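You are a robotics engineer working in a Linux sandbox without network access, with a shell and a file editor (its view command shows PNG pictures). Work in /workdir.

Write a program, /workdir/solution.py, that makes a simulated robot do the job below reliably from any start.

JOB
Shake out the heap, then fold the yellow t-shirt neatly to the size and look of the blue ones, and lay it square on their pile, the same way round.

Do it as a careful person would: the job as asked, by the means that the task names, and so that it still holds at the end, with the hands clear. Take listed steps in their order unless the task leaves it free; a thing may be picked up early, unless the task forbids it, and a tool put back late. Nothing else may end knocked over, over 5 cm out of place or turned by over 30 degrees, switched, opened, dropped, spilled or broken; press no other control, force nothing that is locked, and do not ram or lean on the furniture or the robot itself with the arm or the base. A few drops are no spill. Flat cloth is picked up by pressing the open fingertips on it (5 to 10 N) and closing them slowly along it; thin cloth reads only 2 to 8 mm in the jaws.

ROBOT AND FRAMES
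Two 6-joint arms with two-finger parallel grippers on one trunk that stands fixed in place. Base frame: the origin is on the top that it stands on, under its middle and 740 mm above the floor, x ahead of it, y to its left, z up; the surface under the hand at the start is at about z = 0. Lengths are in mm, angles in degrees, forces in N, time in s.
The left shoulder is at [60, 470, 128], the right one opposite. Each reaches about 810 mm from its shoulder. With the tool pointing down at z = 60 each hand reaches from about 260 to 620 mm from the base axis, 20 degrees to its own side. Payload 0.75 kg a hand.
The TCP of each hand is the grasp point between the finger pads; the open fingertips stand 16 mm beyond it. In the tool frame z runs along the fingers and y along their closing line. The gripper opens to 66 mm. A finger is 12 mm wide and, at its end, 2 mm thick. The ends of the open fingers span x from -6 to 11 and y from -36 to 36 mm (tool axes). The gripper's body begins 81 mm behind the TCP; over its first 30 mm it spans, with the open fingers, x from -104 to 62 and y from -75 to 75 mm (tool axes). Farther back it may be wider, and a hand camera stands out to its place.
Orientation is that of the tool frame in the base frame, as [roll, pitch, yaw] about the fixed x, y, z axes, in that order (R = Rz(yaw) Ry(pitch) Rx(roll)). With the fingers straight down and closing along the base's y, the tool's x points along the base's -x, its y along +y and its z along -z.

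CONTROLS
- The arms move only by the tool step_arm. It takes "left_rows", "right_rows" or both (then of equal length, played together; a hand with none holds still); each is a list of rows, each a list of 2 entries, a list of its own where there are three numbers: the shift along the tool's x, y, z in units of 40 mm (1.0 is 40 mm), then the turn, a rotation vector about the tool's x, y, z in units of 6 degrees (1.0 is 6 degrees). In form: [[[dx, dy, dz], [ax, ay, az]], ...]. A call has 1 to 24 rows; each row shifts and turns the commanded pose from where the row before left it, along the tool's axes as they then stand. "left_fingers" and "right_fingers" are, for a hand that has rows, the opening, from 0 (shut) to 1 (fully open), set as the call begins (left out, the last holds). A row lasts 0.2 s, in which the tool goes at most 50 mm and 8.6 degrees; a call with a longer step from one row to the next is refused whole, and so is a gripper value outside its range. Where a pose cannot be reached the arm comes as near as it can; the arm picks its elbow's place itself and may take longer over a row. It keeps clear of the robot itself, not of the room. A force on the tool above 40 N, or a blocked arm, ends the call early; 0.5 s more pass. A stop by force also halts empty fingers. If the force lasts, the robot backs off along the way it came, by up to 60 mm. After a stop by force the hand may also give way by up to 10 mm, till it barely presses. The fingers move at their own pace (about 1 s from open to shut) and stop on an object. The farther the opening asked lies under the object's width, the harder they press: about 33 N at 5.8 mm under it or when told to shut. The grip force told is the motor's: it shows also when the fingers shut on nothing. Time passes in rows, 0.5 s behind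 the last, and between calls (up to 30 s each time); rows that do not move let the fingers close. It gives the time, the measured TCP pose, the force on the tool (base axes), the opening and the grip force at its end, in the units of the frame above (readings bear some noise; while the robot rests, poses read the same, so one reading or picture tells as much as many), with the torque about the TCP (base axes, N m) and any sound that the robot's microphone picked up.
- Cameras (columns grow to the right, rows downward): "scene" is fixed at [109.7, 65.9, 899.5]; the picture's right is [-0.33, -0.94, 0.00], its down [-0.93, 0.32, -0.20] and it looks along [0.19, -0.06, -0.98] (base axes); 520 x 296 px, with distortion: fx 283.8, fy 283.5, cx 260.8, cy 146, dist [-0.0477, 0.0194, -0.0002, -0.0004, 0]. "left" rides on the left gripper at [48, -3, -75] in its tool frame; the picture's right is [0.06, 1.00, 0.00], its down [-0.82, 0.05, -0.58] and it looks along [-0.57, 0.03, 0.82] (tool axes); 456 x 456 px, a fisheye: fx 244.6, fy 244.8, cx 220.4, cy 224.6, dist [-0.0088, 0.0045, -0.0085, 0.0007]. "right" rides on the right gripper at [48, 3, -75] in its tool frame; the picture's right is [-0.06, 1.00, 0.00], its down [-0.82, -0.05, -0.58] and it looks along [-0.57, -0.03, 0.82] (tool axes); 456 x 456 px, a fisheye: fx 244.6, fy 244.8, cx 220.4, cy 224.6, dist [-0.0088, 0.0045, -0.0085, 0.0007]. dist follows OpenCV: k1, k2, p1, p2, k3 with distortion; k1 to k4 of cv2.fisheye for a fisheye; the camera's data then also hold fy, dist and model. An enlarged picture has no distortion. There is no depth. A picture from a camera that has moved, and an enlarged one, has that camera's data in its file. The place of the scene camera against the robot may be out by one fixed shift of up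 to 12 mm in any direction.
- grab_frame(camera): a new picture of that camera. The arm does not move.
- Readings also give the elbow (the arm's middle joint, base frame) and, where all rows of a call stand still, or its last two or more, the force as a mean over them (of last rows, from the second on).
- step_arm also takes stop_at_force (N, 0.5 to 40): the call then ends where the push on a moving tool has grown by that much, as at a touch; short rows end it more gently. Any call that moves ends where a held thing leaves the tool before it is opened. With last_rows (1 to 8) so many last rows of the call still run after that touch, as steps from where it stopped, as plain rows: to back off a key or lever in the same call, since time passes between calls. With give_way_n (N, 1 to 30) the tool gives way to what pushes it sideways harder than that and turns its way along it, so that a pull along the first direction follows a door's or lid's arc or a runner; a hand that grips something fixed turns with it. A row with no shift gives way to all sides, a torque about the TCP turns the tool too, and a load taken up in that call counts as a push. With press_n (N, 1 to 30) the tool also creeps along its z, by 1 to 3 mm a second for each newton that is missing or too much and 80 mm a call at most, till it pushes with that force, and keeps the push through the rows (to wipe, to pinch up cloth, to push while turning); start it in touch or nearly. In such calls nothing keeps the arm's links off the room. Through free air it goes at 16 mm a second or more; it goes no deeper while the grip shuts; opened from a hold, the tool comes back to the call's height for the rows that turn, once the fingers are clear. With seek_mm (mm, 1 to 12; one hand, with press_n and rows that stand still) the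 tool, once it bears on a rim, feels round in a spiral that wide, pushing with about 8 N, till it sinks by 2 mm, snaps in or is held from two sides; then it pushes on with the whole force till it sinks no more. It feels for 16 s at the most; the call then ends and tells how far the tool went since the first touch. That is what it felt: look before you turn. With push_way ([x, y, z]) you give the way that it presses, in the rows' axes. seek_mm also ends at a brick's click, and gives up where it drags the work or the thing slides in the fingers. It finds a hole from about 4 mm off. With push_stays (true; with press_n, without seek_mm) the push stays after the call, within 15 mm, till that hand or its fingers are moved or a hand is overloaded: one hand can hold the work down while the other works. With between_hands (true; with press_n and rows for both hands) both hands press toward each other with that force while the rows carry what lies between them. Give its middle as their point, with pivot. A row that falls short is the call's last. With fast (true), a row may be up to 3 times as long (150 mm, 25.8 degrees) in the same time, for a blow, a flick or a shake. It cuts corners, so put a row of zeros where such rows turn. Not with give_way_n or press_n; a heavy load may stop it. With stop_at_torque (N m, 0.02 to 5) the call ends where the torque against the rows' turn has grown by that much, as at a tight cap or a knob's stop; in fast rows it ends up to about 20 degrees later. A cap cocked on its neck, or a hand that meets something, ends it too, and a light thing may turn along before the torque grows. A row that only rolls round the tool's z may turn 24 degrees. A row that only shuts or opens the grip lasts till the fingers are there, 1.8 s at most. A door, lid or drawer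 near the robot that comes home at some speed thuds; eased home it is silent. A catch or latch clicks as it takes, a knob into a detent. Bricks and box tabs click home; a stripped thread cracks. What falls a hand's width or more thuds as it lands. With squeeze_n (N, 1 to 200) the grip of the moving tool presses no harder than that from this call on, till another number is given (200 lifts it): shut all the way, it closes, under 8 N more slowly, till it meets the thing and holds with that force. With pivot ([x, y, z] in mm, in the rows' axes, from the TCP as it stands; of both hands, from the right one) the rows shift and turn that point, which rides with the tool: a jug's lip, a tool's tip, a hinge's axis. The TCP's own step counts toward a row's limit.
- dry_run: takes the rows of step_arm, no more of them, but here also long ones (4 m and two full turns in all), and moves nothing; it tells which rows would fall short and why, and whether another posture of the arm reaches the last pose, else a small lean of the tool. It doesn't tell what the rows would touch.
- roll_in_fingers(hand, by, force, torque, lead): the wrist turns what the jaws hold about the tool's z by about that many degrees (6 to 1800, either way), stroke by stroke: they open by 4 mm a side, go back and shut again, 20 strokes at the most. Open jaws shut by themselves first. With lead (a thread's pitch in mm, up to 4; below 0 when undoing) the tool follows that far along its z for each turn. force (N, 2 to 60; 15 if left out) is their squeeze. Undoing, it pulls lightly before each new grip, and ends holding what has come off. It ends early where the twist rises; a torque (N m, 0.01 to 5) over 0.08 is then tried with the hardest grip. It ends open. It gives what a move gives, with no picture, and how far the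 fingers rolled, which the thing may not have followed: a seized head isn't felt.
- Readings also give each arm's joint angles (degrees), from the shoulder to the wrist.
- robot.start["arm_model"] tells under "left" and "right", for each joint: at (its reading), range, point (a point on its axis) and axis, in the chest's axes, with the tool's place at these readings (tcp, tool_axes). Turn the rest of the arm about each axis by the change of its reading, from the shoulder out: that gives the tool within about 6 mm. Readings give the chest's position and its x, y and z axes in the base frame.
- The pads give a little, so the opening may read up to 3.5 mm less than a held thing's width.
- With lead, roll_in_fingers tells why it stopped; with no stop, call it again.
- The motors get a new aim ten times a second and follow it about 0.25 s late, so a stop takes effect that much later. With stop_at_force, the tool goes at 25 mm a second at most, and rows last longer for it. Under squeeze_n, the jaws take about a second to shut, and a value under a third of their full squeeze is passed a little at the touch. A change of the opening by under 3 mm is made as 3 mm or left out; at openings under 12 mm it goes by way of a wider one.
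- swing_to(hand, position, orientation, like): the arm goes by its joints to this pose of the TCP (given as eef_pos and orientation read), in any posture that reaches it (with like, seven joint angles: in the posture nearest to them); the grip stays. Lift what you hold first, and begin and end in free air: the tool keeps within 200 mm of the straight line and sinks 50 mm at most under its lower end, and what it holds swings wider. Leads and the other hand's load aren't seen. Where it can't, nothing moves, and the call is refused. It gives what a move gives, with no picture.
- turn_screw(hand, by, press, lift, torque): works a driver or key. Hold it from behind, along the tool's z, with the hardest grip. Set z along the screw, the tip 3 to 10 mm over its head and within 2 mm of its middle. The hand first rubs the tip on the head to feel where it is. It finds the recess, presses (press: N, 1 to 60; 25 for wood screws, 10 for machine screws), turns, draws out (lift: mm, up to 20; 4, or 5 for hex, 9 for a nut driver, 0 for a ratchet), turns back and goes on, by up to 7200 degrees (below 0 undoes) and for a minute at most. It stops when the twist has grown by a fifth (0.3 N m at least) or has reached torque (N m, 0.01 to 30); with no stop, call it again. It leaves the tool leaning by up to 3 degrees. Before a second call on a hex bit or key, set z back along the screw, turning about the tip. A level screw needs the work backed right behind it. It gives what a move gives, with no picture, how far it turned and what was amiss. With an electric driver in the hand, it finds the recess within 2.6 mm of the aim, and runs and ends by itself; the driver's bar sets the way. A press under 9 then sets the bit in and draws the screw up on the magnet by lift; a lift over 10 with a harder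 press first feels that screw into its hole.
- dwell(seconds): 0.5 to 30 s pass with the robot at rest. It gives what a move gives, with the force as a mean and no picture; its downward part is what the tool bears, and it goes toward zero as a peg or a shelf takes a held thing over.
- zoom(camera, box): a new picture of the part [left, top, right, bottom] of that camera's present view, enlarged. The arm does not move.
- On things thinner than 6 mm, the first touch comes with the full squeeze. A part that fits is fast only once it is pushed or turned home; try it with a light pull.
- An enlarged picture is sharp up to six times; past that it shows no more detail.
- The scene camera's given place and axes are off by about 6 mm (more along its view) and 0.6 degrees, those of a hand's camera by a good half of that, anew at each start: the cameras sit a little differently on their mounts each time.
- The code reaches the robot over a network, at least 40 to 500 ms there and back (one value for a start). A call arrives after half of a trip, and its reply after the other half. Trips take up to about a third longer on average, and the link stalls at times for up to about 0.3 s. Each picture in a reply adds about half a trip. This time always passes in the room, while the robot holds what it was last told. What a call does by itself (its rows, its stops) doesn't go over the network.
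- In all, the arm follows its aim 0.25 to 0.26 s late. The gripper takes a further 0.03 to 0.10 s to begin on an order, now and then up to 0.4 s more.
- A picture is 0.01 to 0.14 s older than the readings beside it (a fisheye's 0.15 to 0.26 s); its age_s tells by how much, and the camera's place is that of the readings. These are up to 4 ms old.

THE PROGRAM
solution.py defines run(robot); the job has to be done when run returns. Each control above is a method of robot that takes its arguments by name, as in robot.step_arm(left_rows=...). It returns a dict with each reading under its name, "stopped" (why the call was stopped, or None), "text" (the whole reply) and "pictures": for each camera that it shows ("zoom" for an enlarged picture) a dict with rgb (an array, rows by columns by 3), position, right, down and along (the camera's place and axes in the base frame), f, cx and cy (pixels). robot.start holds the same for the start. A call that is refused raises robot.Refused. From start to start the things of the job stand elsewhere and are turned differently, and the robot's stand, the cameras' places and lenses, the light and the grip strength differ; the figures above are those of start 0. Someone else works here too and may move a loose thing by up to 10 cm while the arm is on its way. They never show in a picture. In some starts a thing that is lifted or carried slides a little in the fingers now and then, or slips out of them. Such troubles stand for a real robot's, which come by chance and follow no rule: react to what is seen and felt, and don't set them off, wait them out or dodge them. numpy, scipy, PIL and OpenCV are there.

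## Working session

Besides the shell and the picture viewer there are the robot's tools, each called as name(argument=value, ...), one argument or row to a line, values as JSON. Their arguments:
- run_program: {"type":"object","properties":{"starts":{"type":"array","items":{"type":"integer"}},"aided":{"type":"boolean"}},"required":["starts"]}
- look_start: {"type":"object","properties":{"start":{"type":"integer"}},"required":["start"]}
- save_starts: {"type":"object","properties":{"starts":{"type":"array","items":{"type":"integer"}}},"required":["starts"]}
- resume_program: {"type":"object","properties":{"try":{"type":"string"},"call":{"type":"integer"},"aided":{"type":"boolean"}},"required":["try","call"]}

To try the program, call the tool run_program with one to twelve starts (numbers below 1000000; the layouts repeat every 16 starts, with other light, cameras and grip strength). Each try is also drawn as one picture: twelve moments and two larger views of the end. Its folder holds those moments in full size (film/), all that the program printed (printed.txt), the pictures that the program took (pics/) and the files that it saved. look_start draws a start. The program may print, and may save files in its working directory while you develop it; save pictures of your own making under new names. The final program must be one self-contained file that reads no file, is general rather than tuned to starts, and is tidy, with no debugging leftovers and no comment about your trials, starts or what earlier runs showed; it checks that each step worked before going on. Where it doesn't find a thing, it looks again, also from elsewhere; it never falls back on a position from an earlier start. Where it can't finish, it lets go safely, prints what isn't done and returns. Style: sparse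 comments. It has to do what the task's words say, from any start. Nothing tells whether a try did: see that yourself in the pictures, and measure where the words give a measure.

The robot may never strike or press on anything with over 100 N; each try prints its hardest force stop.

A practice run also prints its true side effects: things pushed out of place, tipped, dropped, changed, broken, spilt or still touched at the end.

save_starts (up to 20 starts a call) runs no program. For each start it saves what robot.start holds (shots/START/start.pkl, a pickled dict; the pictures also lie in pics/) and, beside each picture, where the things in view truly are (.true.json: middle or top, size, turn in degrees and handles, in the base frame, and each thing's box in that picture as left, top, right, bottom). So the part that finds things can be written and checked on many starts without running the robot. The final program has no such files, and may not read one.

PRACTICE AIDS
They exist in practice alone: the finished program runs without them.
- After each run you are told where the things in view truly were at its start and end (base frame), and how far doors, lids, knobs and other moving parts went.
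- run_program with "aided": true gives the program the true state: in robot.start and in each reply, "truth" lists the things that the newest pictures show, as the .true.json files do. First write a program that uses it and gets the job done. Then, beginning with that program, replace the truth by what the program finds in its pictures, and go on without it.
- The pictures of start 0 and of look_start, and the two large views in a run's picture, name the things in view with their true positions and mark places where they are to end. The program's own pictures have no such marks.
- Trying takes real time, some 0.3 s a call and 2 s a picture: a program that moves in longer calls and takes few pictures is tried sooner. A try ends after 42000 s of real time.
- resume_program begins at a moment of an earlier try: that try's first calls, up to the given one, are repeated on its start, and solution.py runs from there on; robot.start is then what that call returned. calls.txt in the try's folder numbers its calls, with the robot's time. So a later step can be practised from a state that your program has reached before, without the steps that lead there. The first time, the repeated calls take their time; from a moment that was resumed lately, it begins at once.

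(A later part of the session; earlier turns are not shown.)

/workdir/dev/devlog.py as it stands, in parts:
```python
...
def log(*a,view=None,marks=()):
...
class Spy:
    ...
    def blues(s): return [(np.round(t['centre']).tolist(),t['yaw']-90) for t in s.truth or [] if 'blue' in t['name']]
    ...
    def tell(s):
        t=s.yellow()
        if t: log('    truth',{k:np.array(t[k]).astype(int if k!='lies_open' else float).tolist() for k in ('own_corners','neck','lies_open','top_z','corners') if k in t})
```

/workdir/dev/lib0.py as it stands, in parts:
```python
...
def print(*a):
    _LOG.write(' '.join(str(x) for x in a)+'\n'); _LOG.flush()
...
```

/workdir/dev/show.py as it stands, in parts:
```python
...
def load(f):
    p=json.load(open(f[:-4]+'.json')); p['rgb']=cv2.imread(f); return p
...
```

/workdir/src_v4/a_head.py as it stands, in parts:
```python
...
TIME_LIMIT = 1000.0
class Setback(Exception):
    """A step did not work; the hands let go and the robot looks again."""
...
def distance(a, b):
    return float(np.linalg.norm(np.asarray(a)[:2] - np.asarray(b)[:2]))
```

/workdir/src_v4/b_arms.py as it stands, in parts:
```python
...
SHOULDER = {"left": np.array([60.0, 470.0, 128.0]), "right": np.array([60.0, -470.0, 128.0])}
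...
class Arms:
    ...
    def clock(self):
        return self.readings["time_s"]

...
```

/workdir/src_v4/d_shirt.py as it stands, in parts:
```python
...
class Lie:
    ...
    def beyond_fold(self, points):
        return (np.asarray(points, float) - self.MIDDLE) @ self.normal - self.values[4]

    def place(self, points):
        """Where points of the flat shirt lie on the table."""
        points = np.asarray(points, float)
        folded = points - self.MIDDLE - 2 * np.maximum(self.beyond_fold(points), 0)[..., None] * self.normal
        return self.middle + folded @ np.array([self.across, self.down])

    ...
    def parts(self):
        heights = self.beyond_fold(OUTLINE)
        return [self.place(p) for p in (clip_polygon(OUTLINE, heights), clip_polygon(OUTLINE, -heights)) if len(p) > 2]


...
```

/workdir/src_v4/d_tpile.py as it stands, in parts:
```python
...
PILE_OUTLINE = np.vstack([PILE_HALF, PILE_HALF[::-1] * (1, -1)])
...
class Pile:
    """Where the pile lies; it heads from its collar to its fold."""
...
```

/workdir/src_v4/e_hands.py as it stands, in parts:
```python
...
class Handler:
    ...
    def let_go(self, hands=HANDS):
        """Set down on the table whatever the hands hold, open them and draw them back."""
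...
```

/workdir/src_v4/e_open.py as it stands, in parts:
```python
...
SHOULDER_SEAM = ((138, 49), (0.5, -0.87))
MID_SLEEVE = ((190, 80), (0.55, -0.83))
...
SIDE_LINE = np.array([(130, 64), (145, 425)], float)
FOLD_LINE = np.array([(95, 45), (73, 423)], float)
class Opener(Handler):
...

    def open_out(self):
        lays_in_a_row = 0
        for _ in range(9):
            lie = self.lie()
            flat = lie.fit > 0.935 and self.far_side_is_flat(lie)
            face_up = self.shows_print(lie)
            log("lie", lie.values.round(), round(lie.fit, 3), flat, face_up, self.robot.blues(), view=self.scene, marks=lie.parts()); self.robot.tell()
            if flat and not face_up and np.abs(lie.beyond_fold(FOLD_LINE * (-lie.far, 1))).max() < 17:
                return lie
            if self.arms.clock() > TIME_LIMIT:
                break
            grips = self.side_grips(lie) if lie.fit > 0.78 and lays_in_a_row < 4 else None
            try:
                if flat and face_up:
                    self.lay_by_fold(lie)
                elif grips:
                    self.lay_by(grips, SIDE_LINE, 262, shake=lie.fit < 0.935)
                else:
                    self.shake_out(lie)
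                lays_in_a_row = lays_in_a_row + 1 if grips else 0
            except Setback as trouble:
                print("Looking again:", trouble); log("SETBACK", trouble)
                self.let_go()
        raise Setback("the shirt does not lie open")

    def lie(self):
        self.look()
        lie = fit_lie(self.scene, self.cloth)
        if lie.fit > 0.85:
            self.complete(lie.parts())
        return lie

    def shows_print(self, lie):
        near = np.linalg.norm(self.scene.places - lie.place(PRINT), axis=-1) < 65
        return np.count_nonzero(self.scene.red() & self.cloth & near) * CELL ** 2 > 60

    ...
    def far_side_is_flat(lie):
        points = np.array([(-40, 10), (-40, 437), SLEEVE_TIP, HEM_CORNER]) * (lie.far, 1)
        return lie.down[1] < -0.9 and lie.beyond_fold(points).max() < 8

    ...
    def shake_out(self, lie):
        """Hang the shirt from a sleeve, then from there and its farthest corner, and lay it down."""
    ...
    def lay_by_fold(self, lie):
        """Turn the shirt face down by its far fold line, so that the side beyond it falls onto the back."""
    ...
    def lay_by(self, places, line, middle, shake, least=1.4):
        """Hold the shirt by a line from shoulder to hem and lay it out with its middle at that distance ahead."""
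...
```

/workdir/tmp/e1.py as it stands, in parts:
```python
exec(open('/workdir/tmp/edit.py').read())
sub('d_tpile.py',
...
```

View /workdir/tmp/m.png

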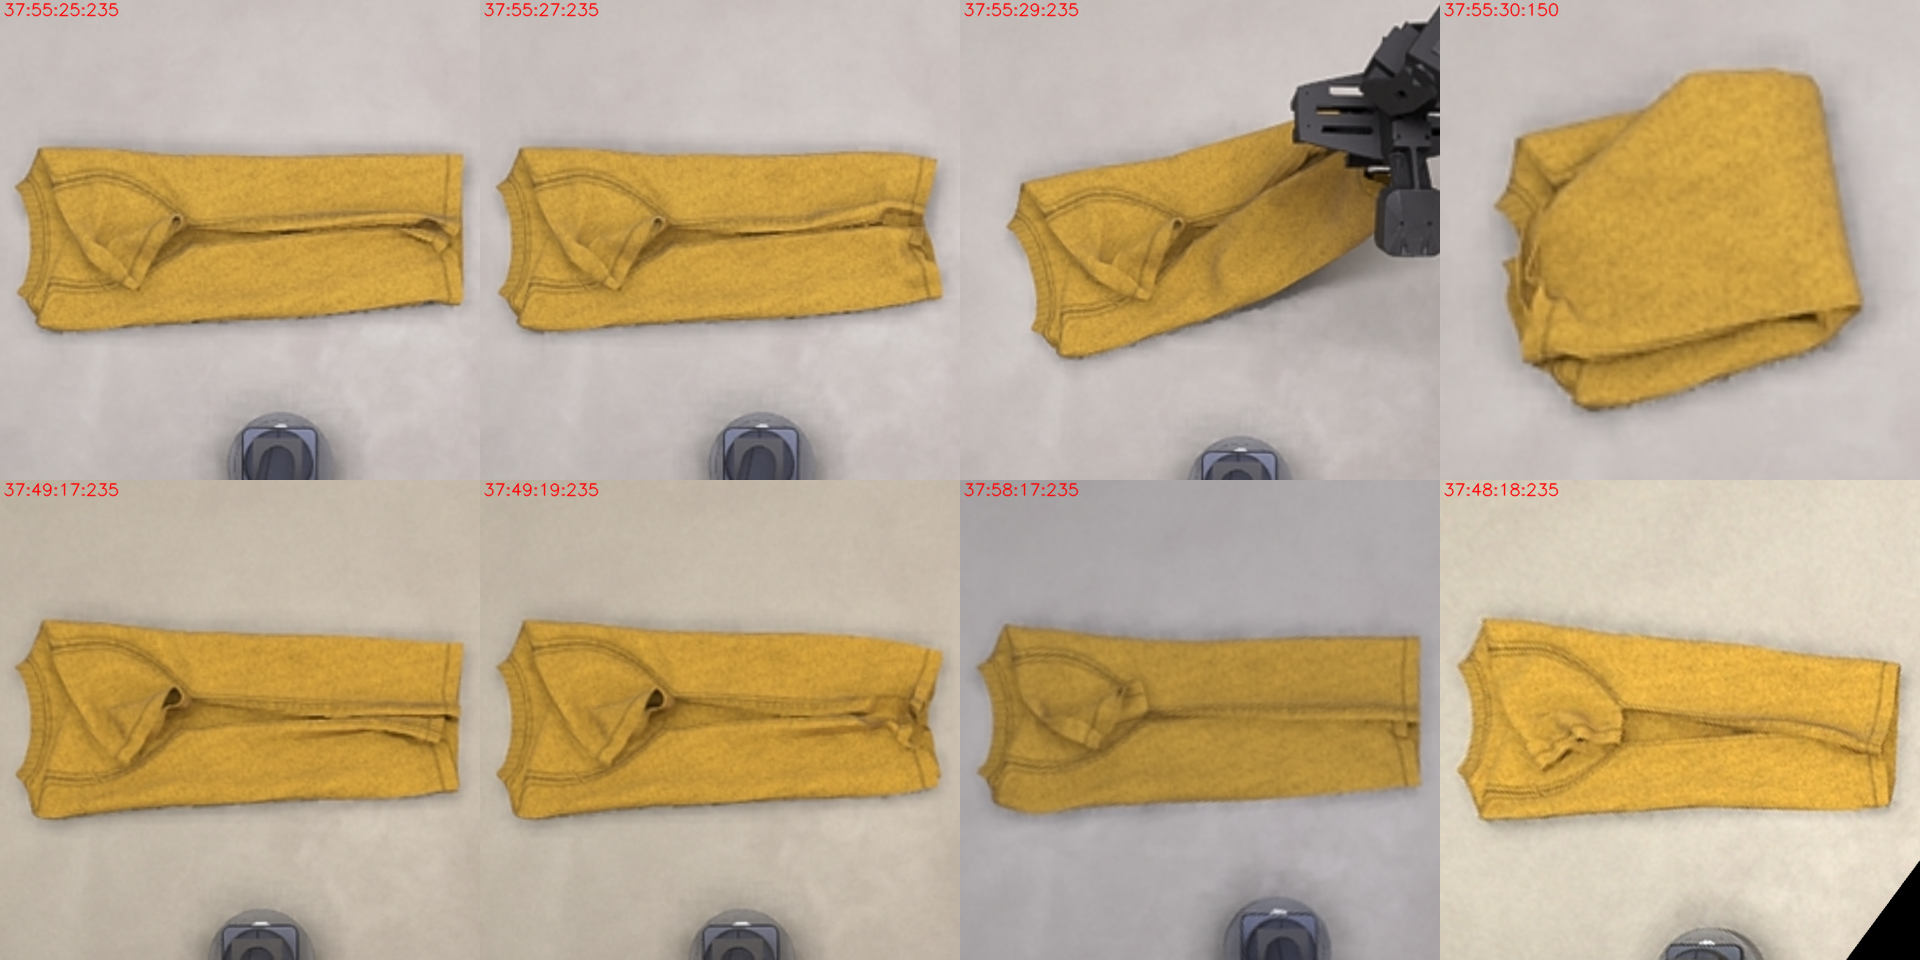

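```bash
cd /workdir; cat > dev/lap.py <<'E'
import sys,glob,re,numpy as np,ast
for run in sys.argv[1:]:
  for d in sorted(glob.glob('/workdir/runs/%03d_*'%int(run)),key=lambda d:int(d.split('start')[-1])):
    L=open(d+'/log.txt').read().split('\n')
    for i,l in enumerate(L):
        if ' lie ' in l and 'truth' in L[i+1]: lie=l.split(' True')[0]; T0=ast.literal_eval(L[i+1].split('truth ')[1])
        if ' strip ' in l and 'truth' in L[i+1]:
            T=ast.literal_eval(L[i+1].split('truth ')[1]); C=np.array(T['corners']); h=C[np.argsort(C[:,1])[:2]]; c=h.mean(0)
            O=np.array(T['own_corners'])[:2]; O0=np.array(T0['own_corners'])[:2]; far=O0[:,0].argmax()
            w=next((re.search(r' w(\S+)',x).group(1) for x in L[i:i+9] if '5r P' in x),None)
            seam=int(l.split()[-1])
            print(run,d.split('start')[-1],lie[10:],'| hem w',abs(h[0,0]-h[1,0]),'seam',seam,'far corner',(O[far]-c)[:2].round(),'near corner',(O[1-far]-c)[:2].round(),'near before',(O0[1-far]-c)[:2].round(),'lap',O[1-far][0]-O[far][0],'grip',w)
E
python3 dev/lap.py 36 37
```

```text
36 33 [229.  31. 271. 362.  85.] 0.971 | hem w 121 seam -6 far corner [-16.   8.] near corner [12. 16.] near before [-10.   4.] lap 28 grip None
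36 33 [229.  32. 270.   3.  78.] 0.959 | hem w 105 seam -2 far corner [-8. 13.] near corner [18. 21.] near before [6. 1.] lap 25 grip 7.6
36 35 [241.  70. 273.   0.  88.] 0.965 | hem w 125 seam -10 far corner [-32.  16.] near corner [ 6. 10.] near before [-0.  4.] lap 39 grip 6.8
36 37 [241.  30. 271. 362.  91.] 0.974 | hem w 142 seam -9 far corner [-5.  2.] near corner [ 2. 14.] near before [-5. 10.] lap 7 grip 6.9
36 38 [239.  47. 270.   1.  83.] 0.972 | hem w 127 seam -9 far corner [-26.  14.] near corner [12.  6.] near before [-10.  -2.] lap 39 grip 7.7
36 40 [227.  97. 269.   3.  80.] 0.967 | hem w 117 seam -2 far corner [-6.  7.] near corner [24. 24.] near before [24.  5.] lap 30 grip 7.5
36 41 [226.  31. 271.   2.  83.] 0.979 | hem w 134 seam -3 far corner [-8.  6.] near corner [ 5. 18.] near before [-6. 14.] lap 13 grip 6.9
36 42 [227.  71. 271.   3.  76.] 0.969 | hem w 138 seam 2 far corner [-2.  6.] near corner [ 0. 12.] near before [ 9. -4.] lap 2 grip 7.4
36 43 [225.  32. 269.   3.  80.] 0.975 | hem w 134 seam -1 far corner [-7.  3.] near corner [16. 19.] near before [ 1. 10.] lap 23 grip 7.7
36 44 [234.  38. 270.   2.  87.] 0.965 | hem w 126 seam -6 far corner [-22.  15.] near corner [ 8. 10.] near before [-2.  4.] lap 30 grip 8.1
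36 45 [238.  36. 269.   3.  86.] 0.968 | hem w 131 seam -5 far corner [-18.   5.] near corner [20. 14.] near before [8. 5.] lap 37 grip 7.6
36 46 [230.  35. 269. 362.  82.] 0.972 | hem w 125 seam -4 far corner [-14.  17.] near corner [18. 15.] near before [10. 12.] lap 31 grip 7.4
36 46 [230.  35. 269. 362.  82.] 0.972 | hem w 117 seam -4 far corner [-18.  22.] near corner [18. 22.] near before [12.  6.] lap 37 grip 6.3
36 47 [238.  63. 273.   2.  89.] 0.968 | hem w 135 seam -9 far corner [-10.   1.] near corner [ 6. 12.] near before [-8. -1.] lap 16 grip 7.0
37 48 [239.  33. 270.   3.  86.] 0.972 | hem w 136 seam -8 far corner [-15.  13.] near corner [-11.  13.] near before [-2.  7.] lap 4 grip 5.2
37 49 [231.  31. 269.   4.  79.] 0.965 | hem w 142 seam 2 far corner [8. 1.] near corner [-17.  19.] near before [ 6. 15.] lap -25 grip 4.1
37 49 [231.  31. 269.   4.  79.] 0.965 | hem w 130 seam 2 far corner [ 8. 21.] near corner [-3. 30.] near before [ 8. 15.] lap -11 grip 4.4
37 50 [230.  34. 271.   2.  84.] 0.969 | hem w 132 seam -6 far corner [-15.  12.] near corner [20. 10.] near before [8. 6.] lap 35 grip 7.6
37 51 [236.  69. 270.   3.  88.] 0.966 | hem w 140 seam -8 far corner [-12.  12.] near corner [15. 14.] near before [10. 12.] lap 27 grip 5.5
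37 52 [221.  50. 272.   2.  76.] 0.977 | hem w 142 seam -1 far corner [3. 3.] near corner [15. 15.] near before [10. 12.] lap 12 grip 4.8
37 54 [228.  38. 269.   2.  78.] 0.968 | hem w 137 seam -1 far corner [-12.  10.] near corner [ 8. 12.] near before [ 8. 10.] lap 19 grip 4.6
37 55 [228.  33. 271.   2.  82.] 0.973 | hem w 144 seam -1 far corner [7. 2.] near corner [-9. 12.] near before [6. 8.] lap -16 grip 3.6
37 55 [228.  33. 271.   2.  82.] 0.973 | hem w 132 seam -1 far corner [18. 15.] near corner [-1. 15.] near before [3. 6.] lap -19 grip 4.2
37 58 [237.  57. 272. 361.  83.] 0.973 | hem w 146 seam -6 far corner [-2.  2.] near corner [ 5. 12.] near before [ 5. -0.] lap 7 grip 4.4
37 59 [237.  31. 271.   3.  81.] 0.971 | hem w 142 seam -2 far corner [-3.  3.] near corner [ 0. 15.] near before [-6. 12.] lap 3 grip 4.8
37 61 [233.  36. 272.   2.  81.] 0.969 | hem w 139 seam -4 far corner [2. 4.] near corner [14. 14.] near before [ 6. 10.] lap 11 grip 7.0
```

```bash
cd /workdir; for r in 036 037; do for d in runs/${r}_*; do echo "$d $(grep -B4 -m1 ' strip ' $d/log.txt | head -3 | sed 's/.*\(R\[[^]]*\] F\[[^]]*\] w[0-9.]*\).*/\1/' | tr '\n' ' ') $(grep -B12 -m1 ' strip ' $d/log.txt | grep 'sight right' | sed 's/.*\(\[[^]]*\]\)$/\1/') $(grep -B12 -m1 ' strip ' $d/log.txt | grep '5r P R' | sed 's/.*\(R\[[^]]*\]\).*/\1/')"; done; done
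```

```text
runs/036_start33 R[ 230 -132   40] F[1 2 4] w3.1 R[ 229 -134   38] F[1 2 3] w23.0 R[ 193 -141   73] F[ 1 -1 -4] w23.0  [-6.6 15.7  4.3] R[ 366 -146   19]
runs/036_start35 R[ 232 -121   35] F[1 1 2] w2.3 R[ 233 -122   34] F[1 0 1] w23.2 R[ 196 -127   71] F[ 0 -1 -3] w23.2  [  3.8 -10.1   0.5] R[ 387 -132   16]
runs/036_start37 R[ 233 -145   38] F[1 2 2] w2.4 R[ 234 -146   38] F[1 0 1] w23.4 R[ 198 -151   73] F[ 0 -1 -3] w23.4  [-3.8 10.3  2.8] R[ 378 -157   16]
runs/036_start38 R[ 227 -125   37] F[1 2 3] w2.2 R[ 227 -125   36] F[0 1 2] w23.4 R[ 191 -131   71] F[ 0  0 -4] w23.4  [-1.9  3.8  2.8] R[ 378 -143   19]
runs/036_start40 R[243 -88  36] F[2 5 1] w2.1 R[243 -88  36] F[ 2  4 -2] w23.1 R[207 -94  74] F[ 0  1 -3] w23.1  [ 0.1 -0.3  5.4] R[368 -99  21]
runs/036_start41 R[ 242 -158   36] F[0 1 2] w2.2 R[ 242 -158   35] F[2 2 2] w23.2 R[ 207 -162   72] F[ 1  0 -4] w23.2  [ 6.2 -3.7  2.3] R[ 372 -168   18]
runs/036_start42 R[ 246 -115   36] F[2 1 1] w2.2 R[ 245 -115   34] F[3 3 1] w23.2 R[ 209 -123   72] F[ 0  0 -2] w23.2  [-2.  -0.1  2.5] R[ 369 -126   16]
runs/036_start43 R[ 233 -161   34] F[1 2 3] w2.4 R[ 232 -163   33] F[ 0 -2  1] w23.3 R[ 197 -168   71] F[ 0  0 -3] w23.3  [-8.  -6.   1.5] R[ 357 -173   17]
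runs/036_start44 R[ 229 -153   36] F[0 1 2] w2.2 R[ 229 -154   35] F[1 2 2] w23.3 R[ 192 -159   73] F[ 2  0 -3] w23.3  [ 7.6 -8.3  2.3] R[ 380 -167   18]
runs/036_start45 R[ 231 -151   35] F[0 1 3] w2.3 R[ 230 -152   33] F[1 0 1] w23.1 R[ 195 -157   70] F[ 1  0 -3] w23.1  [-1.9 -2.1  0.3] R[ 371 -166   15]
runs/036_start46 R[ 220 -165   37] F[1 1 3] w2.2 R[ 221 -166   37] F[1 0 2] w23.3 R[ 184 -171   71] F[ 1  0 -4] w23.3  [ -9.1 -19.3   1.7] R[ 354 -181   17]
runs/036_start47 R[ 225 -113   37] F[0 2 2] w1.8 R[ 225 -113   37] F[1 1 2] w22.9 R[ 189 -121   72] F[ 1  0 -3] w22.9  [-8.   6.3  2.1] R[ 371 -124   16]
runs/037_start48 R[ 237 -145   37] F[0 1 3] w2.2 R[ 237 -145   36] F[0 2 3] w23.3 R[ 199 -150   72] F[ 1  1 -5] w23.3  [10.   3.9  2.2] R[ 386 -162   17]
runs/037_start49 R[ 240 -161   35] F[3 3 1] w2.2 R[ 240 -161   35] F[1 3 1] w23.1 R[ 203 -166   74] F[ 0 -1 -3] w23.1  [-15.9  -6.4   3.9] R[ 364 -172   19]
runs/037_start50 R[ 234 -136   38] F[1 1 2] w2.1 R[ 233 -137   37] F[ 1 -1  2] w23.0 R[ 196 -146   74] F[ 1 -2 -3] w23.0  [-4.   8.   3.7] R[ 370 -147   19]
runs/037_start51 R[ 230 -112   34] F[2 0 2] w2.5 R[ 230 -112   34] F[ 1 -1  2] w23.5 R[ 194 -117   70] F[ 0 -1 -3] w23.5  [ 3.7 -0.2  0.3] R[ 375 -130   16]
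runs/037_start52 R[ 241 -143   39] F[1 2 2] w2.4 R[ 241 -144   39] F[2 1 3] w23.5 R[ 203 -151   73] F[ 0  0 -3] w23.5  [ -0.  -10.    4.2] R[ 363 -152   19]
runs/037_start54 R[ 237 -147   36] F[2 1 4] w2.8 R[ 236 -146   35] F[1 1 3] w22.8 R[ 199 -152   71] F[ 0  0 -3] w22.8  [-2.  -2.   3.2] R[ 360 -162   19]
runs/037_start55 R[ 242 -130   32] F[2 5 0] w2.0 R[ 242 -130   32] F[ 3  3 -1] w23.0 R[ 204 -136   71] F[ 0 -1 -4] w23.0  [-7.  24.1  1.5] R[ 363 -138   16]
runs/037_start56   
runs/037_start58 R[ 237 -114   36] F[2 3 1] w1.4 R[ 237 -114   36] F[0 2 1] w23.4 R[ 200 -119   74] F[ 1  0 -3] w23.4  [-6.2 11.4  3.1] R[ 379 -123   16]
runs/037_start59 R[ 254 -159   33] F[3 3 1] w1.9 R[ 254 -159   33] F[2 3 0] w22.8 R[ 217 -164   72] F[ 1  0 -3] w22.8  [ 8.  -6.   1.8] R[ 384 -170   17]
runs/037_start61 R[ 250 -135   33] F[2 2 1] w2.2 R[ 250 -136   32] F[2 2 1] w23.4 R[ 215 -142   72] F[ 0 -1 -4] w23.4  [ 6.6 14.5  1.4] R[ 384 -143   15]
runs/037_start63   
```

```bash
cd /workdir; python3 - <<'E'
import pickle,glob
for s in (48,51,54,58,61):
    R=pickle.load(open(f'runs/037_start{s}/rec.pkl','rb')); T=R[-1]['truth']
    for t in T:
        if 'yellow' in t['name'] or (s==48): print(s,{k:v for k,v in t.items()})
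E
ls runs/037_start48; cat runs/037_start48/printed.txt
```

```text
48 {'name': 'yellow t-shirt', 'centre': [318.0, -346.0, 57.0], 'corners': [[427.0, -399.0, 54.0], [409.0, -257.0, 56.0], [213.0, -262.0, 49.0], [231.0, -456.0, 55.0]], 'top_z': 78.0, 'own_corners': [[224.0, -392.0, 48.0], [233.0, -337.0, 60.0], [264.0, -395.0, 72.0], [245.0, -317.0, 55.0]], 'lies_open': 0.26, 'neck': [216.0, -362.0, 48.0]}
48 {'name': 'folded blue t-shirt', 'centre': [311.0, -350.0, 31.0], 'size': [189.0, 229.0, 21.0], 'yaw': 99.0, 'tilt': 0, 'foot_top_z': [21.0, 42.0]}
48 {'name': 'folded blue t-shirt', 'centre': [299.0, -361.0, 10.0], 'size': [189.0, 229.0, 21.0], 'yaw': 98.0, 'tilt': 0, 'foot_top_z': [-2.0, 22.0]}
51 {'name': 'yellow t-shirt', 'centre': [321.0, -310.0, 56.0], 'corners': [[443.0, -345.0, 56.0], [382.0, -195.0, 64.0], [195.0, -248.0, 46.0], [266.0, -435.0, 63.0]], 'top_z': 77.0, 'own_corners': [[247.0, -391.0, 47.0], [224.0, -316.0, 47.0], [288.0, -358.0, 66.0], [281.0, -302.0, 55.0]], 'lies_open': 0.28, 'neck': [225.0, -351.0, 44.0]}
54 {'name': 'yellow t-shirt', 'centre': [299.0, -351.0, 57.0], 'corners': [[409.0, -301.0, 57.0], [213.0, -247.0, 56.0], [181.0, -420.0, 31.0], [375.0, -441.0, 66.0]], 'top_z': 80.0, 'own_corners': [[202.0, -361.0, 47.0], [232.0, -305.0, 47.0], [219.0, -386.0, 62.0], [248.0, -294.0, 61.0]], 'lies_open': 0.25, 'neck': [192.0, -328.0, 43.0]}
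58 {'name': 'yellow t-shirt', 'centre': [289.0, -337.0, 58.0], 'corners': [[403.0, -337.0, 63.0], [336.0, -220.0, 53.0], [151.0, -313.0, 40.0], [262.0, -463.0, 65.0]], 'top_z': 86.0, 'own_corners': [[241.0, -441.0, 49.0], [208.0, -371.0, 51.0], [273.0, -420.0, 72.0], [252.0, -342.0, 50.0]], 'lies_open': 0.25, 'neck': [198.0, -390.0, 44.0]}
61 {'name': 'yellow t-shirt', 'centre': [289.0, -325.0, 58.0], 'corners': [[398.0, -359.0, 67.0], [373.0, -235.0, 44.0], [169.0, -276.0, 53.0], [215.0, -435.0, 62.0]], 'top_z': 80.0, 'own_corners': [[193.0, -399.0, 47.0], [191.0, -340.0, 45.0], [252.0, -396.0, 65.0], [243.0, -290.0, 61.0]], 'lies_open': 0.24, 'neck': [189.0, -353.0, 46.0]}
calls.txt
film
film.png
log.txt
pics
printed.txt
rec.pkl
solution.py
v01_pile.png
v02_pile.png
v03_lie.png
v04_sight.png
v05_rope.png
v06_sight.png
v07_lie.png
v08_lay.png
v09_sight.png
v10_sight.png
v11_lie.png
v12_lay.png
v13_sight.png
v14_sight.png
v15_lie.png
v16_sight.png
v17_sight.png
v18_strip.png
v19_sight.png
v20_dragged.png
v21_half.png
v22_pile.png
v23_pile.png
v24_pile.png
v25_bare.png
v26_half.png
v27_sight.png
v28_sight.png
v29_grip_fold.png
v30_grip_fold.png
v31_held.png
v32_grip_end.png
v33_grip_end.png
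v34_laid.png
v35_pile.png
v36_pile.png
END None
```

```bash
cd /workdir; python3 dev/vs.py 37 all 'grip_end' 320
```

```text
(1288, 1920, 3)
```

View /workdir/tmp/m.png

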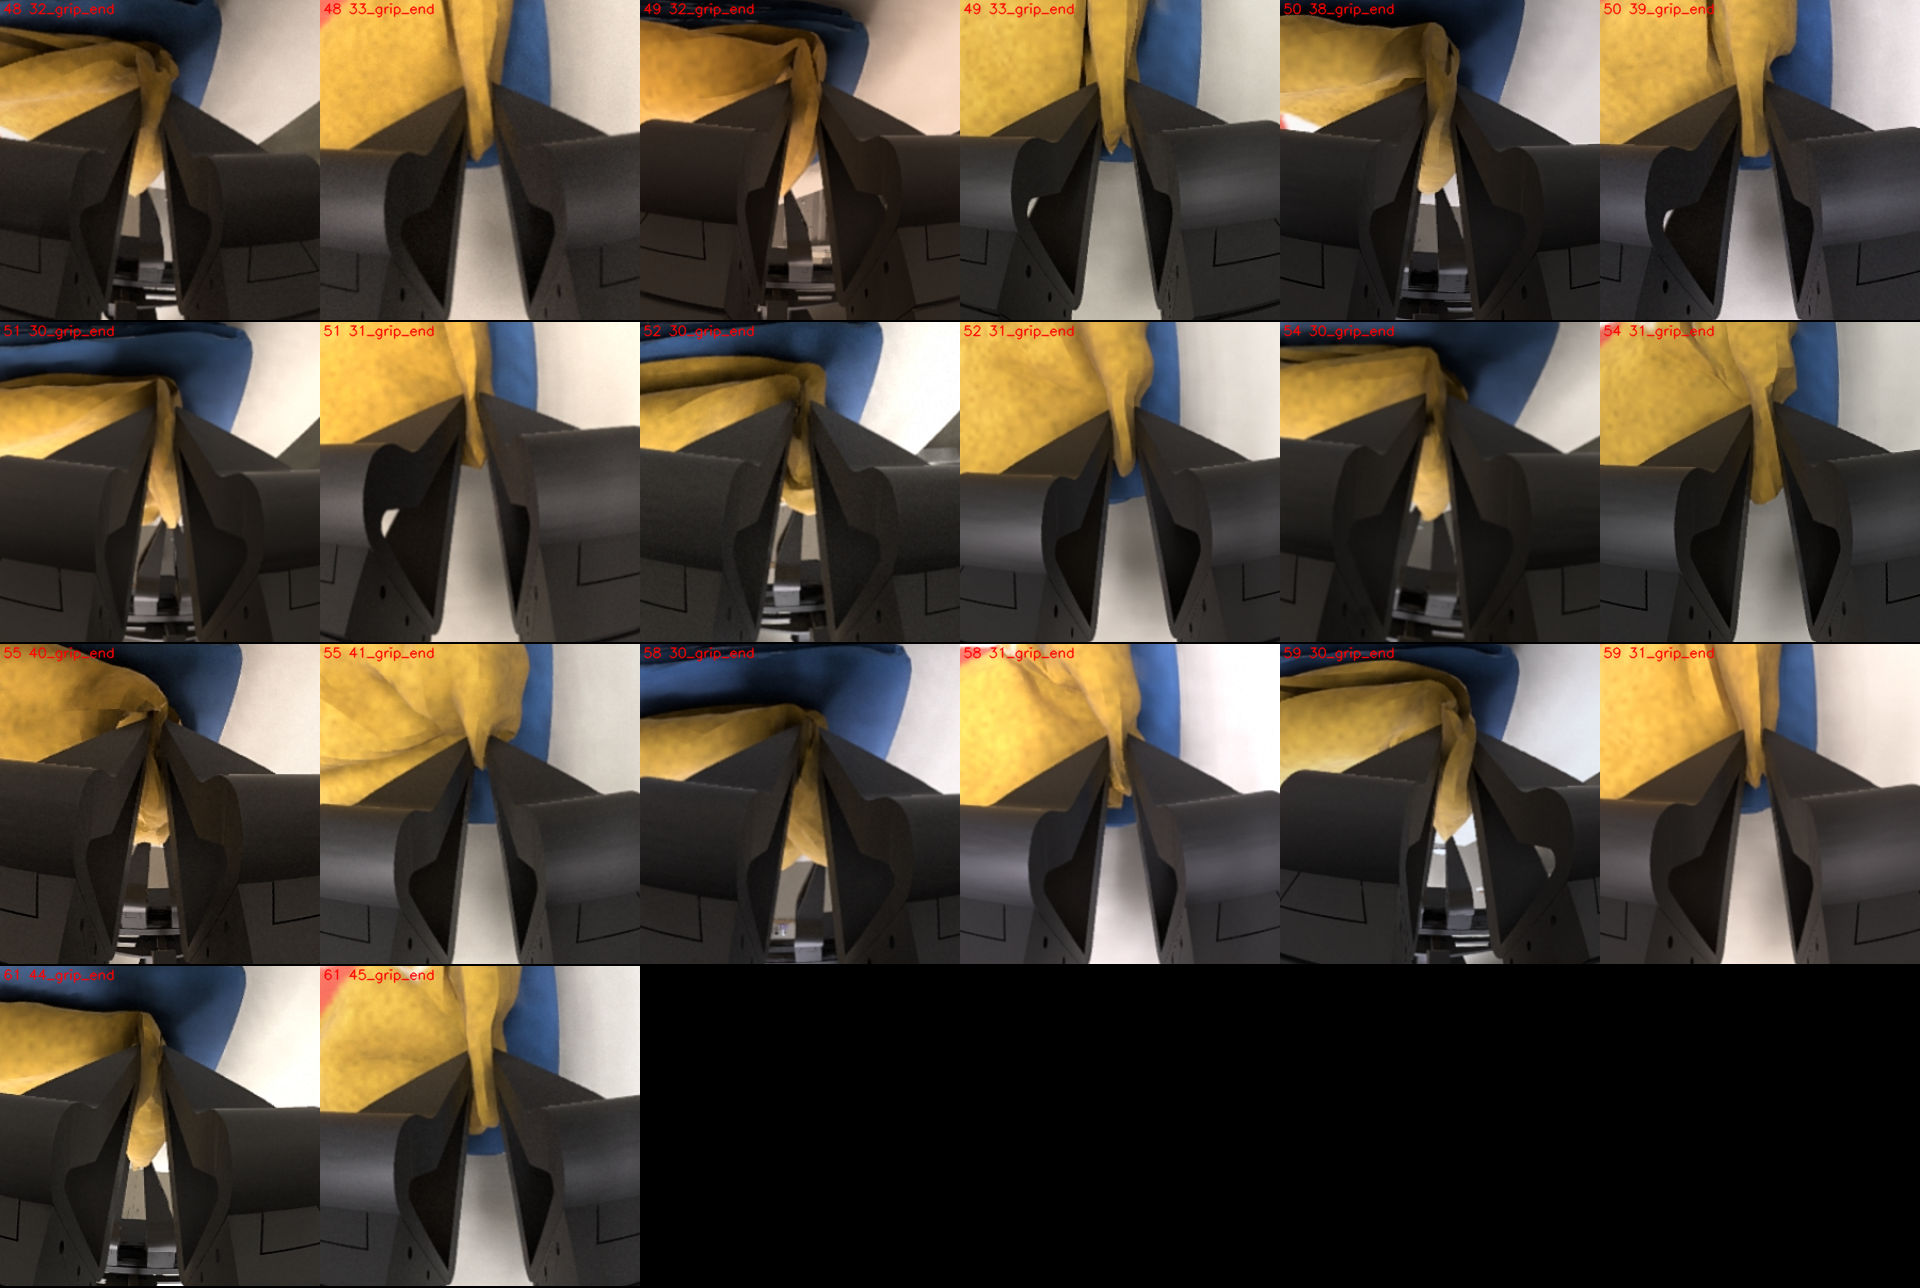

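```bash
cd /workdir; for s in 59 61; do grep -E ' pile |^push' runs/037_start$s/log.txt | cut -c1-200; echo; done; cat > tmp/bd.py <<'E'
import glob,re,ast,numpy as np
for f in ('a_head','b_arms','c_view','d_shirt','d_tpile'): exec(open(f'/workdir/src/{f}.py').read())
def base_distance(pile): return np.linalg.norm(pile.place(PILE_OUTLINE) - SHOULDER["right"][:2], axis=1).min()
for run in (36,37):
  for d in sorted(glob.glob('/workdir/runs/%03d_*'%run),key=lambda d:int(d.split('start')[-1])):
    P=[]
    for l in open(d+'/log.txt'):
        m=re.match(r'<v\d+> pile \[([^\]]*)\] (\S+) (\S+) (\S+) (.*)',l)
        if m and float(m.group(3))>0.7 and float(m.group(4))>0.5:
            B=ast.literal_eval(m.group(5))
            if len(B)==2: P.append((Pile(*np.array(m.group(1).split(),float),float(m.group(2))),[Pile(*b[0][:2],b[1]) for b in B]))
    if len(P)>1: print(d[-11:],'home seen %.0f true %.0f | end seen %.0f true %.0f'%(base_distance(P[0][0]),base_distance(P[0][1][0]),base_distance(P[-1][0]),base_distance(P[-1][1][0])),'moved',[(round(distance(a.middle,b.middle)),round(b.angle-a.angle)) for a,b in zip(P[0][1],P[-1][1])])
E
python3 tmp/bd.py
```

```text
<v01> pile [ 308. -419.] -12 0.954 1.0 [([316.0, -422.0, 31.0], -11.0), ([306.0, -420.0, 10.0], -14.0)]
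<v21> pile [ 308. -419.] -12 0.949 1.0 [([316.0, -422.0, 31.0], -11.0), ([306.0, -420.0, 10.0], -14.0)]
push 90 222 27
<v22> pile [ 302. -191.] 12 0.963 1.0 [([307.0, -193.0, 31.0], 13.0), ([295.0, -204.0, 10.0], 11.0)]
<v33> pile [ 302. -191.] 13 0.95 1.0 [([307.0, -193.0, 31.0], 13.0), ([295.0, -204.0, 10.0], 11.0)]
push 270 222 -20
<v34> pile [ 305. -405.] -6 0.931 1.0 [([313.0, -409.0, 31.0], -4.0), ([303.0, -407.0, 10.0], -6.0)]
push 90 12 -4
<v35> pile [ 308. -392.] -12 0.938 1.0 [([315.0, -396.0, 31.0], -11.0), ([306.0, -392.0, 10.0], -13.0)]

<v01> pile [0 0] 0 0.0 0.0 [([273.0, -326.0, 31.0], 3.0), ([261.0, -332.0, 10.0], 0.0)]
<v02> pile [ 278. -336.] 7 0.869 0.96 [([273.0, -326.0, 31.0], 3.0), ([261.0, -332.0, 10.0], 0.0)]
<v34> pile [0 0] 0 0.0 0.0 [([273.0, -326.0, 31.0], 3.0), ([261.0, -332.0, 10.0], 0.0)]
<v35> pile [ 276. -343.] 4 0.932 0.95 [([273.0, -326.0, 31.0], 3.0), ([261.0, -332.0, 10.0], 0.0)]
push 90 156 -5
<v36> pile [ 257. -174.] 0 0.982 0.87 [([265.0, -164.0, 31.0], 0.0), ([255.0, -166.0, 10.0], -3.0)]
<v47> pile [ 260. -174.] 1 0.948 0.87 [([265.0, -164.0, 31.0], 0.0), ([255.0, -166.0, 10.0], -3.0)]
push 270 162 15
<v48> pile [ 287. -334.] 18 0.914 0.19 [([290.0, -318.0, 31.0], 18.0), ([279.0, -328.0, 10.0], 16.0)]
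<v49> pile [ 286. -328.] 21 0.881 0.98 [([290.0, -318.0, 31.0], 18.0), ([279.0, -328.0, 10.0], 16.0)]
push 270 18 -5
<v50> pile [ 290. -344.] 17 0.913 0.16 [([292.0, -327.0, 31.0], 17.0), ([281.0, -338.0, 10.0], 15.0)]
<v51> pile [ 291. -339.] 22 0.88 0.99 [([292.0, -327.0, 31.0], 17.0), ([281.0, -338.0, 10.0], 15.0)]
push 90 12 -4
<v52> pile [ 281. -323.] 17 0.921 0.22 [([284.0, -306.0, 31.0], 17.0), ([274.0, -316.0, 10.0], 15.0)]
<v53> pile [ 281. -316.] 20 0.898 0.96 [([284.0, -306.0, 31.0], 17.0), ([274.0, -316.0, 10.0], 15.0)]
push 270 24 -7
<v54> pile [ 285. -335.] 14 0.92 0.18 [([288.0, -319.0, 31.0], 14.0), ([276.0, -331.0, 10.0], 13.0)]
<v55> pile [ 286. -330.] 19 0.882 0.98 [([288.0, -319.0, 31.0], 14.0), ([276.0, -331.0, 10.0], 13.0)]

036_start33 home seen 175 true 160 | end seen 155 true 156 moved [(13, 11), (15, 13)]
036_start35 home seen 185 true 195 | end seen 161 true 172 moved [(31, -4), (32, -2)]
036_start37 home seen 178 true 176 | end seen 173 true 171 moved [(7, 4), (10, 4)]
036_start38 home seen 155 true 162 | end seen 137 true 142 moved [(16, 5), (13, 5)]
036_start40 home seen 152 true 157 | end seen 114 true 119 moved [(42, -17), (41, -14)]
036_start41 home seen 136 true 147 | end seen 135 true 139 moved [(7, 3), (9, 4)]
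036_start42 home seen 161 true 155 | end seen 167 true 146 moved [(16, -4), (15, -3)]
036_start43 home seen 138 true 137 | end seen 132 true 129 moved [(13, -5), (13, -2)]
036_start44 home seen 155 true 157 | end seen 151 true 153 moved [(8, 1), (4, 4)]
036_start45 home seen 137 true 136 | end seen 130 true 127 moved [(10, 1), (8, 2)]
036_start46 home seen 175 true 166 | end seen 164 true 152 moved [(17, 1), (16, 3)]
036_start47 home seen 137 true 133 | end seen 127 true 115 moved [(19, 3), (21, 2)]
037_start48 home seen 147 true 154 | end seen 238 true 244 moved [(168, 5), (165, 4)]
037_start49 home seen 165 true 160 | end seen 171 true 167 moved [(7, 9), (2, 10)]
037_start50 home seen 159 true 161 | end seen 161 true 164 moved [(9, 6), (12, 7)]
037_start51 home seen 188 true 195 | end seen 186 true 194 moved [(2, 0), (4, 1)]
037_start52 home seen 173 true 170 | end seen 172 true 172 moved [(10, -1), (11, 0)]
037_start54 home seen 155 true 162 | end seen 147 true 152 moved [(5, 9), (4, 10)]
037_start55 home seen 141 true 142 | end seen 141 true 140 moved [(8, 9), (11, 6)]
037_start58 home seen 163 true 155 | end seen 156 true 152 moved [(7, -1), (6, 0)]
037_start59 home seen 130 true 137 | end seen 138 true 142 moved [(26, 0), (28, 1)]
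037_start61 home seen 132 true 136 | end seen 146 true 150 moved [(17, 11), (15, 13)]
```

```bash
cd /workdir; cat tmp/edit.py; python3 - <<'E'
exec(open('/workdir/tmp/edit.py').read())
import os; os.chdir('/workdir/src')
s=open('e_open.py').read()
a=s.index('    def open_out(self):'); b=s.index('    def lie(self):')
s=s[:a]+'''    def open_out(self):
        rough_lays = 0
        for _ in range(10):
            lie = self.lie()
            flat = lie.fit > 0.935 and self.far_side_is_flat(lie)
            face_up = self.shows_print(lie)
            log("lie", lie.values.round(), round(lie.fit, 3), flat, face_up, self.robot.blues(), view=self.scene, marks=lie.parts()); self.robot.tell()
            if flat and not face_up and np.all(np.abs(lie.beyond_fold(FOLD_LINE * (-lie.far, 1))) < (17, 22)):
                return lie
            if self.arms.clock() > TIME_LIMIT:
                break
            side = lie.fit > 0.78 and (flat or rough_lays < 2) and self.free_pair(lie, SHOULDER_SEAM, 1)
            diagonal = lie.fit > 0.9 and not rough_lays and self.free_pair(lie, MID_SLEEVE, -1)
            try:
                if flat and face_up:
                    self.lay_by_fold(lie)
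                elif side:
                    self.lay_by(side, SIDE_LINE, 262, shake=lie.fit < 0.935)
                elif diagonal:
                    self.lay_by(diagonal, slanted_line(distance(*diagonal.values()) - 40), 110, shake=True)
                else:
                    self.shake_out(lie)
                rough_lays = rough_lays + 1 if side and not flat else 0
            except Setback as trouble:
                print("Looking again:", trouble); log("SETBACK", trouble)
                self.let_go()
        raise Setback("the shirt does not lie open")

'''+s[b:]
open('e_open.py','w').write(s)
E
grep -h -A1 -E '<v(06|07|11|15)> lie' runs/037_start61/log.txt runs/037_start55/log.txt | cut -c1-250; grep -h -E 'lie \[' runs/0[23]*/log.txt | awk '{print}' | python3 -c "
import sys,re,numpy as np
for l in sys.stdin:
    m=re.search(r'lie \[([^\]]*)\] (\S+)',l)
    v=np.array(m.group(1).split(),float); f=float(m.group(2))
    if f>0.7 and not 200<v[2]%360<280: print(v,f)
"
```

```text
def sub(f,*pairs):
    p='/workdir/src/'+f; s=open(p).read()
    for a,b in zip(pairs[::2],pairs[1::2]):
        assert s.count(a)==1,(f,s.count(a),a)
        s=s.replace(a,b)
    open(p,'w').write(s)
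def between(f,a,b,new):
    p='/workdir/src/'+f; s=open(p).read(); i=s.index(a); j=s.index(b,i) if b else len(s)
    open(p,'w').write(s[:i]+new+s[j:])
<v07> lie [205.  83. 354. 273.  90.] 0.952 False False [([273.0, -326.0, 31.0], 3.0), ([261.0, -332.0, 10.0], 0.0)]
    truth {'own_corners': [[410, -93, 3], [442, 224, 10], [151, 321, 13], [136, -118, 1]], 'neck': [235, 113, 2], 'lies_open': 0.72, 'top_z': 35, 'corners': [[442, 224, 10], [151, 338, 15], [105, -124, 6], [410, -93, 3]]}
--
<v11> lie [230.  97. 356. 267.  98.] 0.948 False False [([273.0, -326.0, 31.0], 3.0), ([261.0, -332.0, 10.0], 0.0)]
    truth {'own_corners': [[444, -70, 3], [460, 251, 11], [168, 321, 1], [108, -122, 3]], 'neck': [242, 87, 2], 'lies_open': 0.75, 'top_z': 35, 'corners': [[460, 251, 11], [159, 333, 13], [104, -130, 6], [444, -70, 3]]}
--
<v15> lie [150. 108.   4. 267.  71.] 0.92 False False [([273.0, -326.0, 31.0], 3.0), ([261.0, -332.0, 10.0], 0.0)]
    truth {'own_corners': [[364, 291, 12], [386, -28, 6], [115, -114, 1], [98, 233, 49]], 'neck': [179, 132, 6], 'lies_open': 0.66, 'top_z': 49, 'corners': [[386, -28, 6], [364, 291, 12], [87, 293, 9], [97, -120, 8]]}
--
<v06> lie [218.  88. 357. 271.  94.] 0.945 False False [([304.0, -425.0, 31.0], 10.0), ([293.0, -437.0, 10.0], 8.0)]
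    truth {'own_corners': [[417, -77, 10], [435, 241, 10], [146, 306, 19], [124, -129, 14]], 'neck': [220, 106, 2], 'lies_open': 0.73, 'top_z': 36, 'corners': [[435, 241, 10], [133, 323, 18], [104, -132, 12], [417, -77, 10]]}
[265. 355.  73. 180.  -2.] 0.764
[142. 123.  13. 260.  54.] 0.92
[179.  93.  -3. 272.  84.] 0.95
[197. 102.  -3. 269.  81.] 0.958
[111.  91.  62. 209.  36.] 0.946
[175. 111. 139. 130.  48.] 0.888
[152. 116. 298. 314.  27.] 0.956
[233.  -1.  86. 189.  87.] 0.895
[ 80.  83.  95. 180.  -0.] 0.702
[122.  77. 124. 151.  51.] 0.859
[428. 306.  79.  -0.   0.] 0.742
[113.  78.  43. 221.   6.] 0.747
[317. 433. 337. 268.  -2.] 0.776
[264. 302. 331. 274.  -3.] 0.831
[ 41. 122. 316. 330.   4.] 0.834
[150.  99. 122. 146.  32.] 0.868
[218.  88. 357. 271.  94.] 0.945
[205.  83. 354. 273.  90.] 0.952
[230.  97. 356. 267.  98.] 0.948
[150. 108.   4. 267.  71.] 0.92
```

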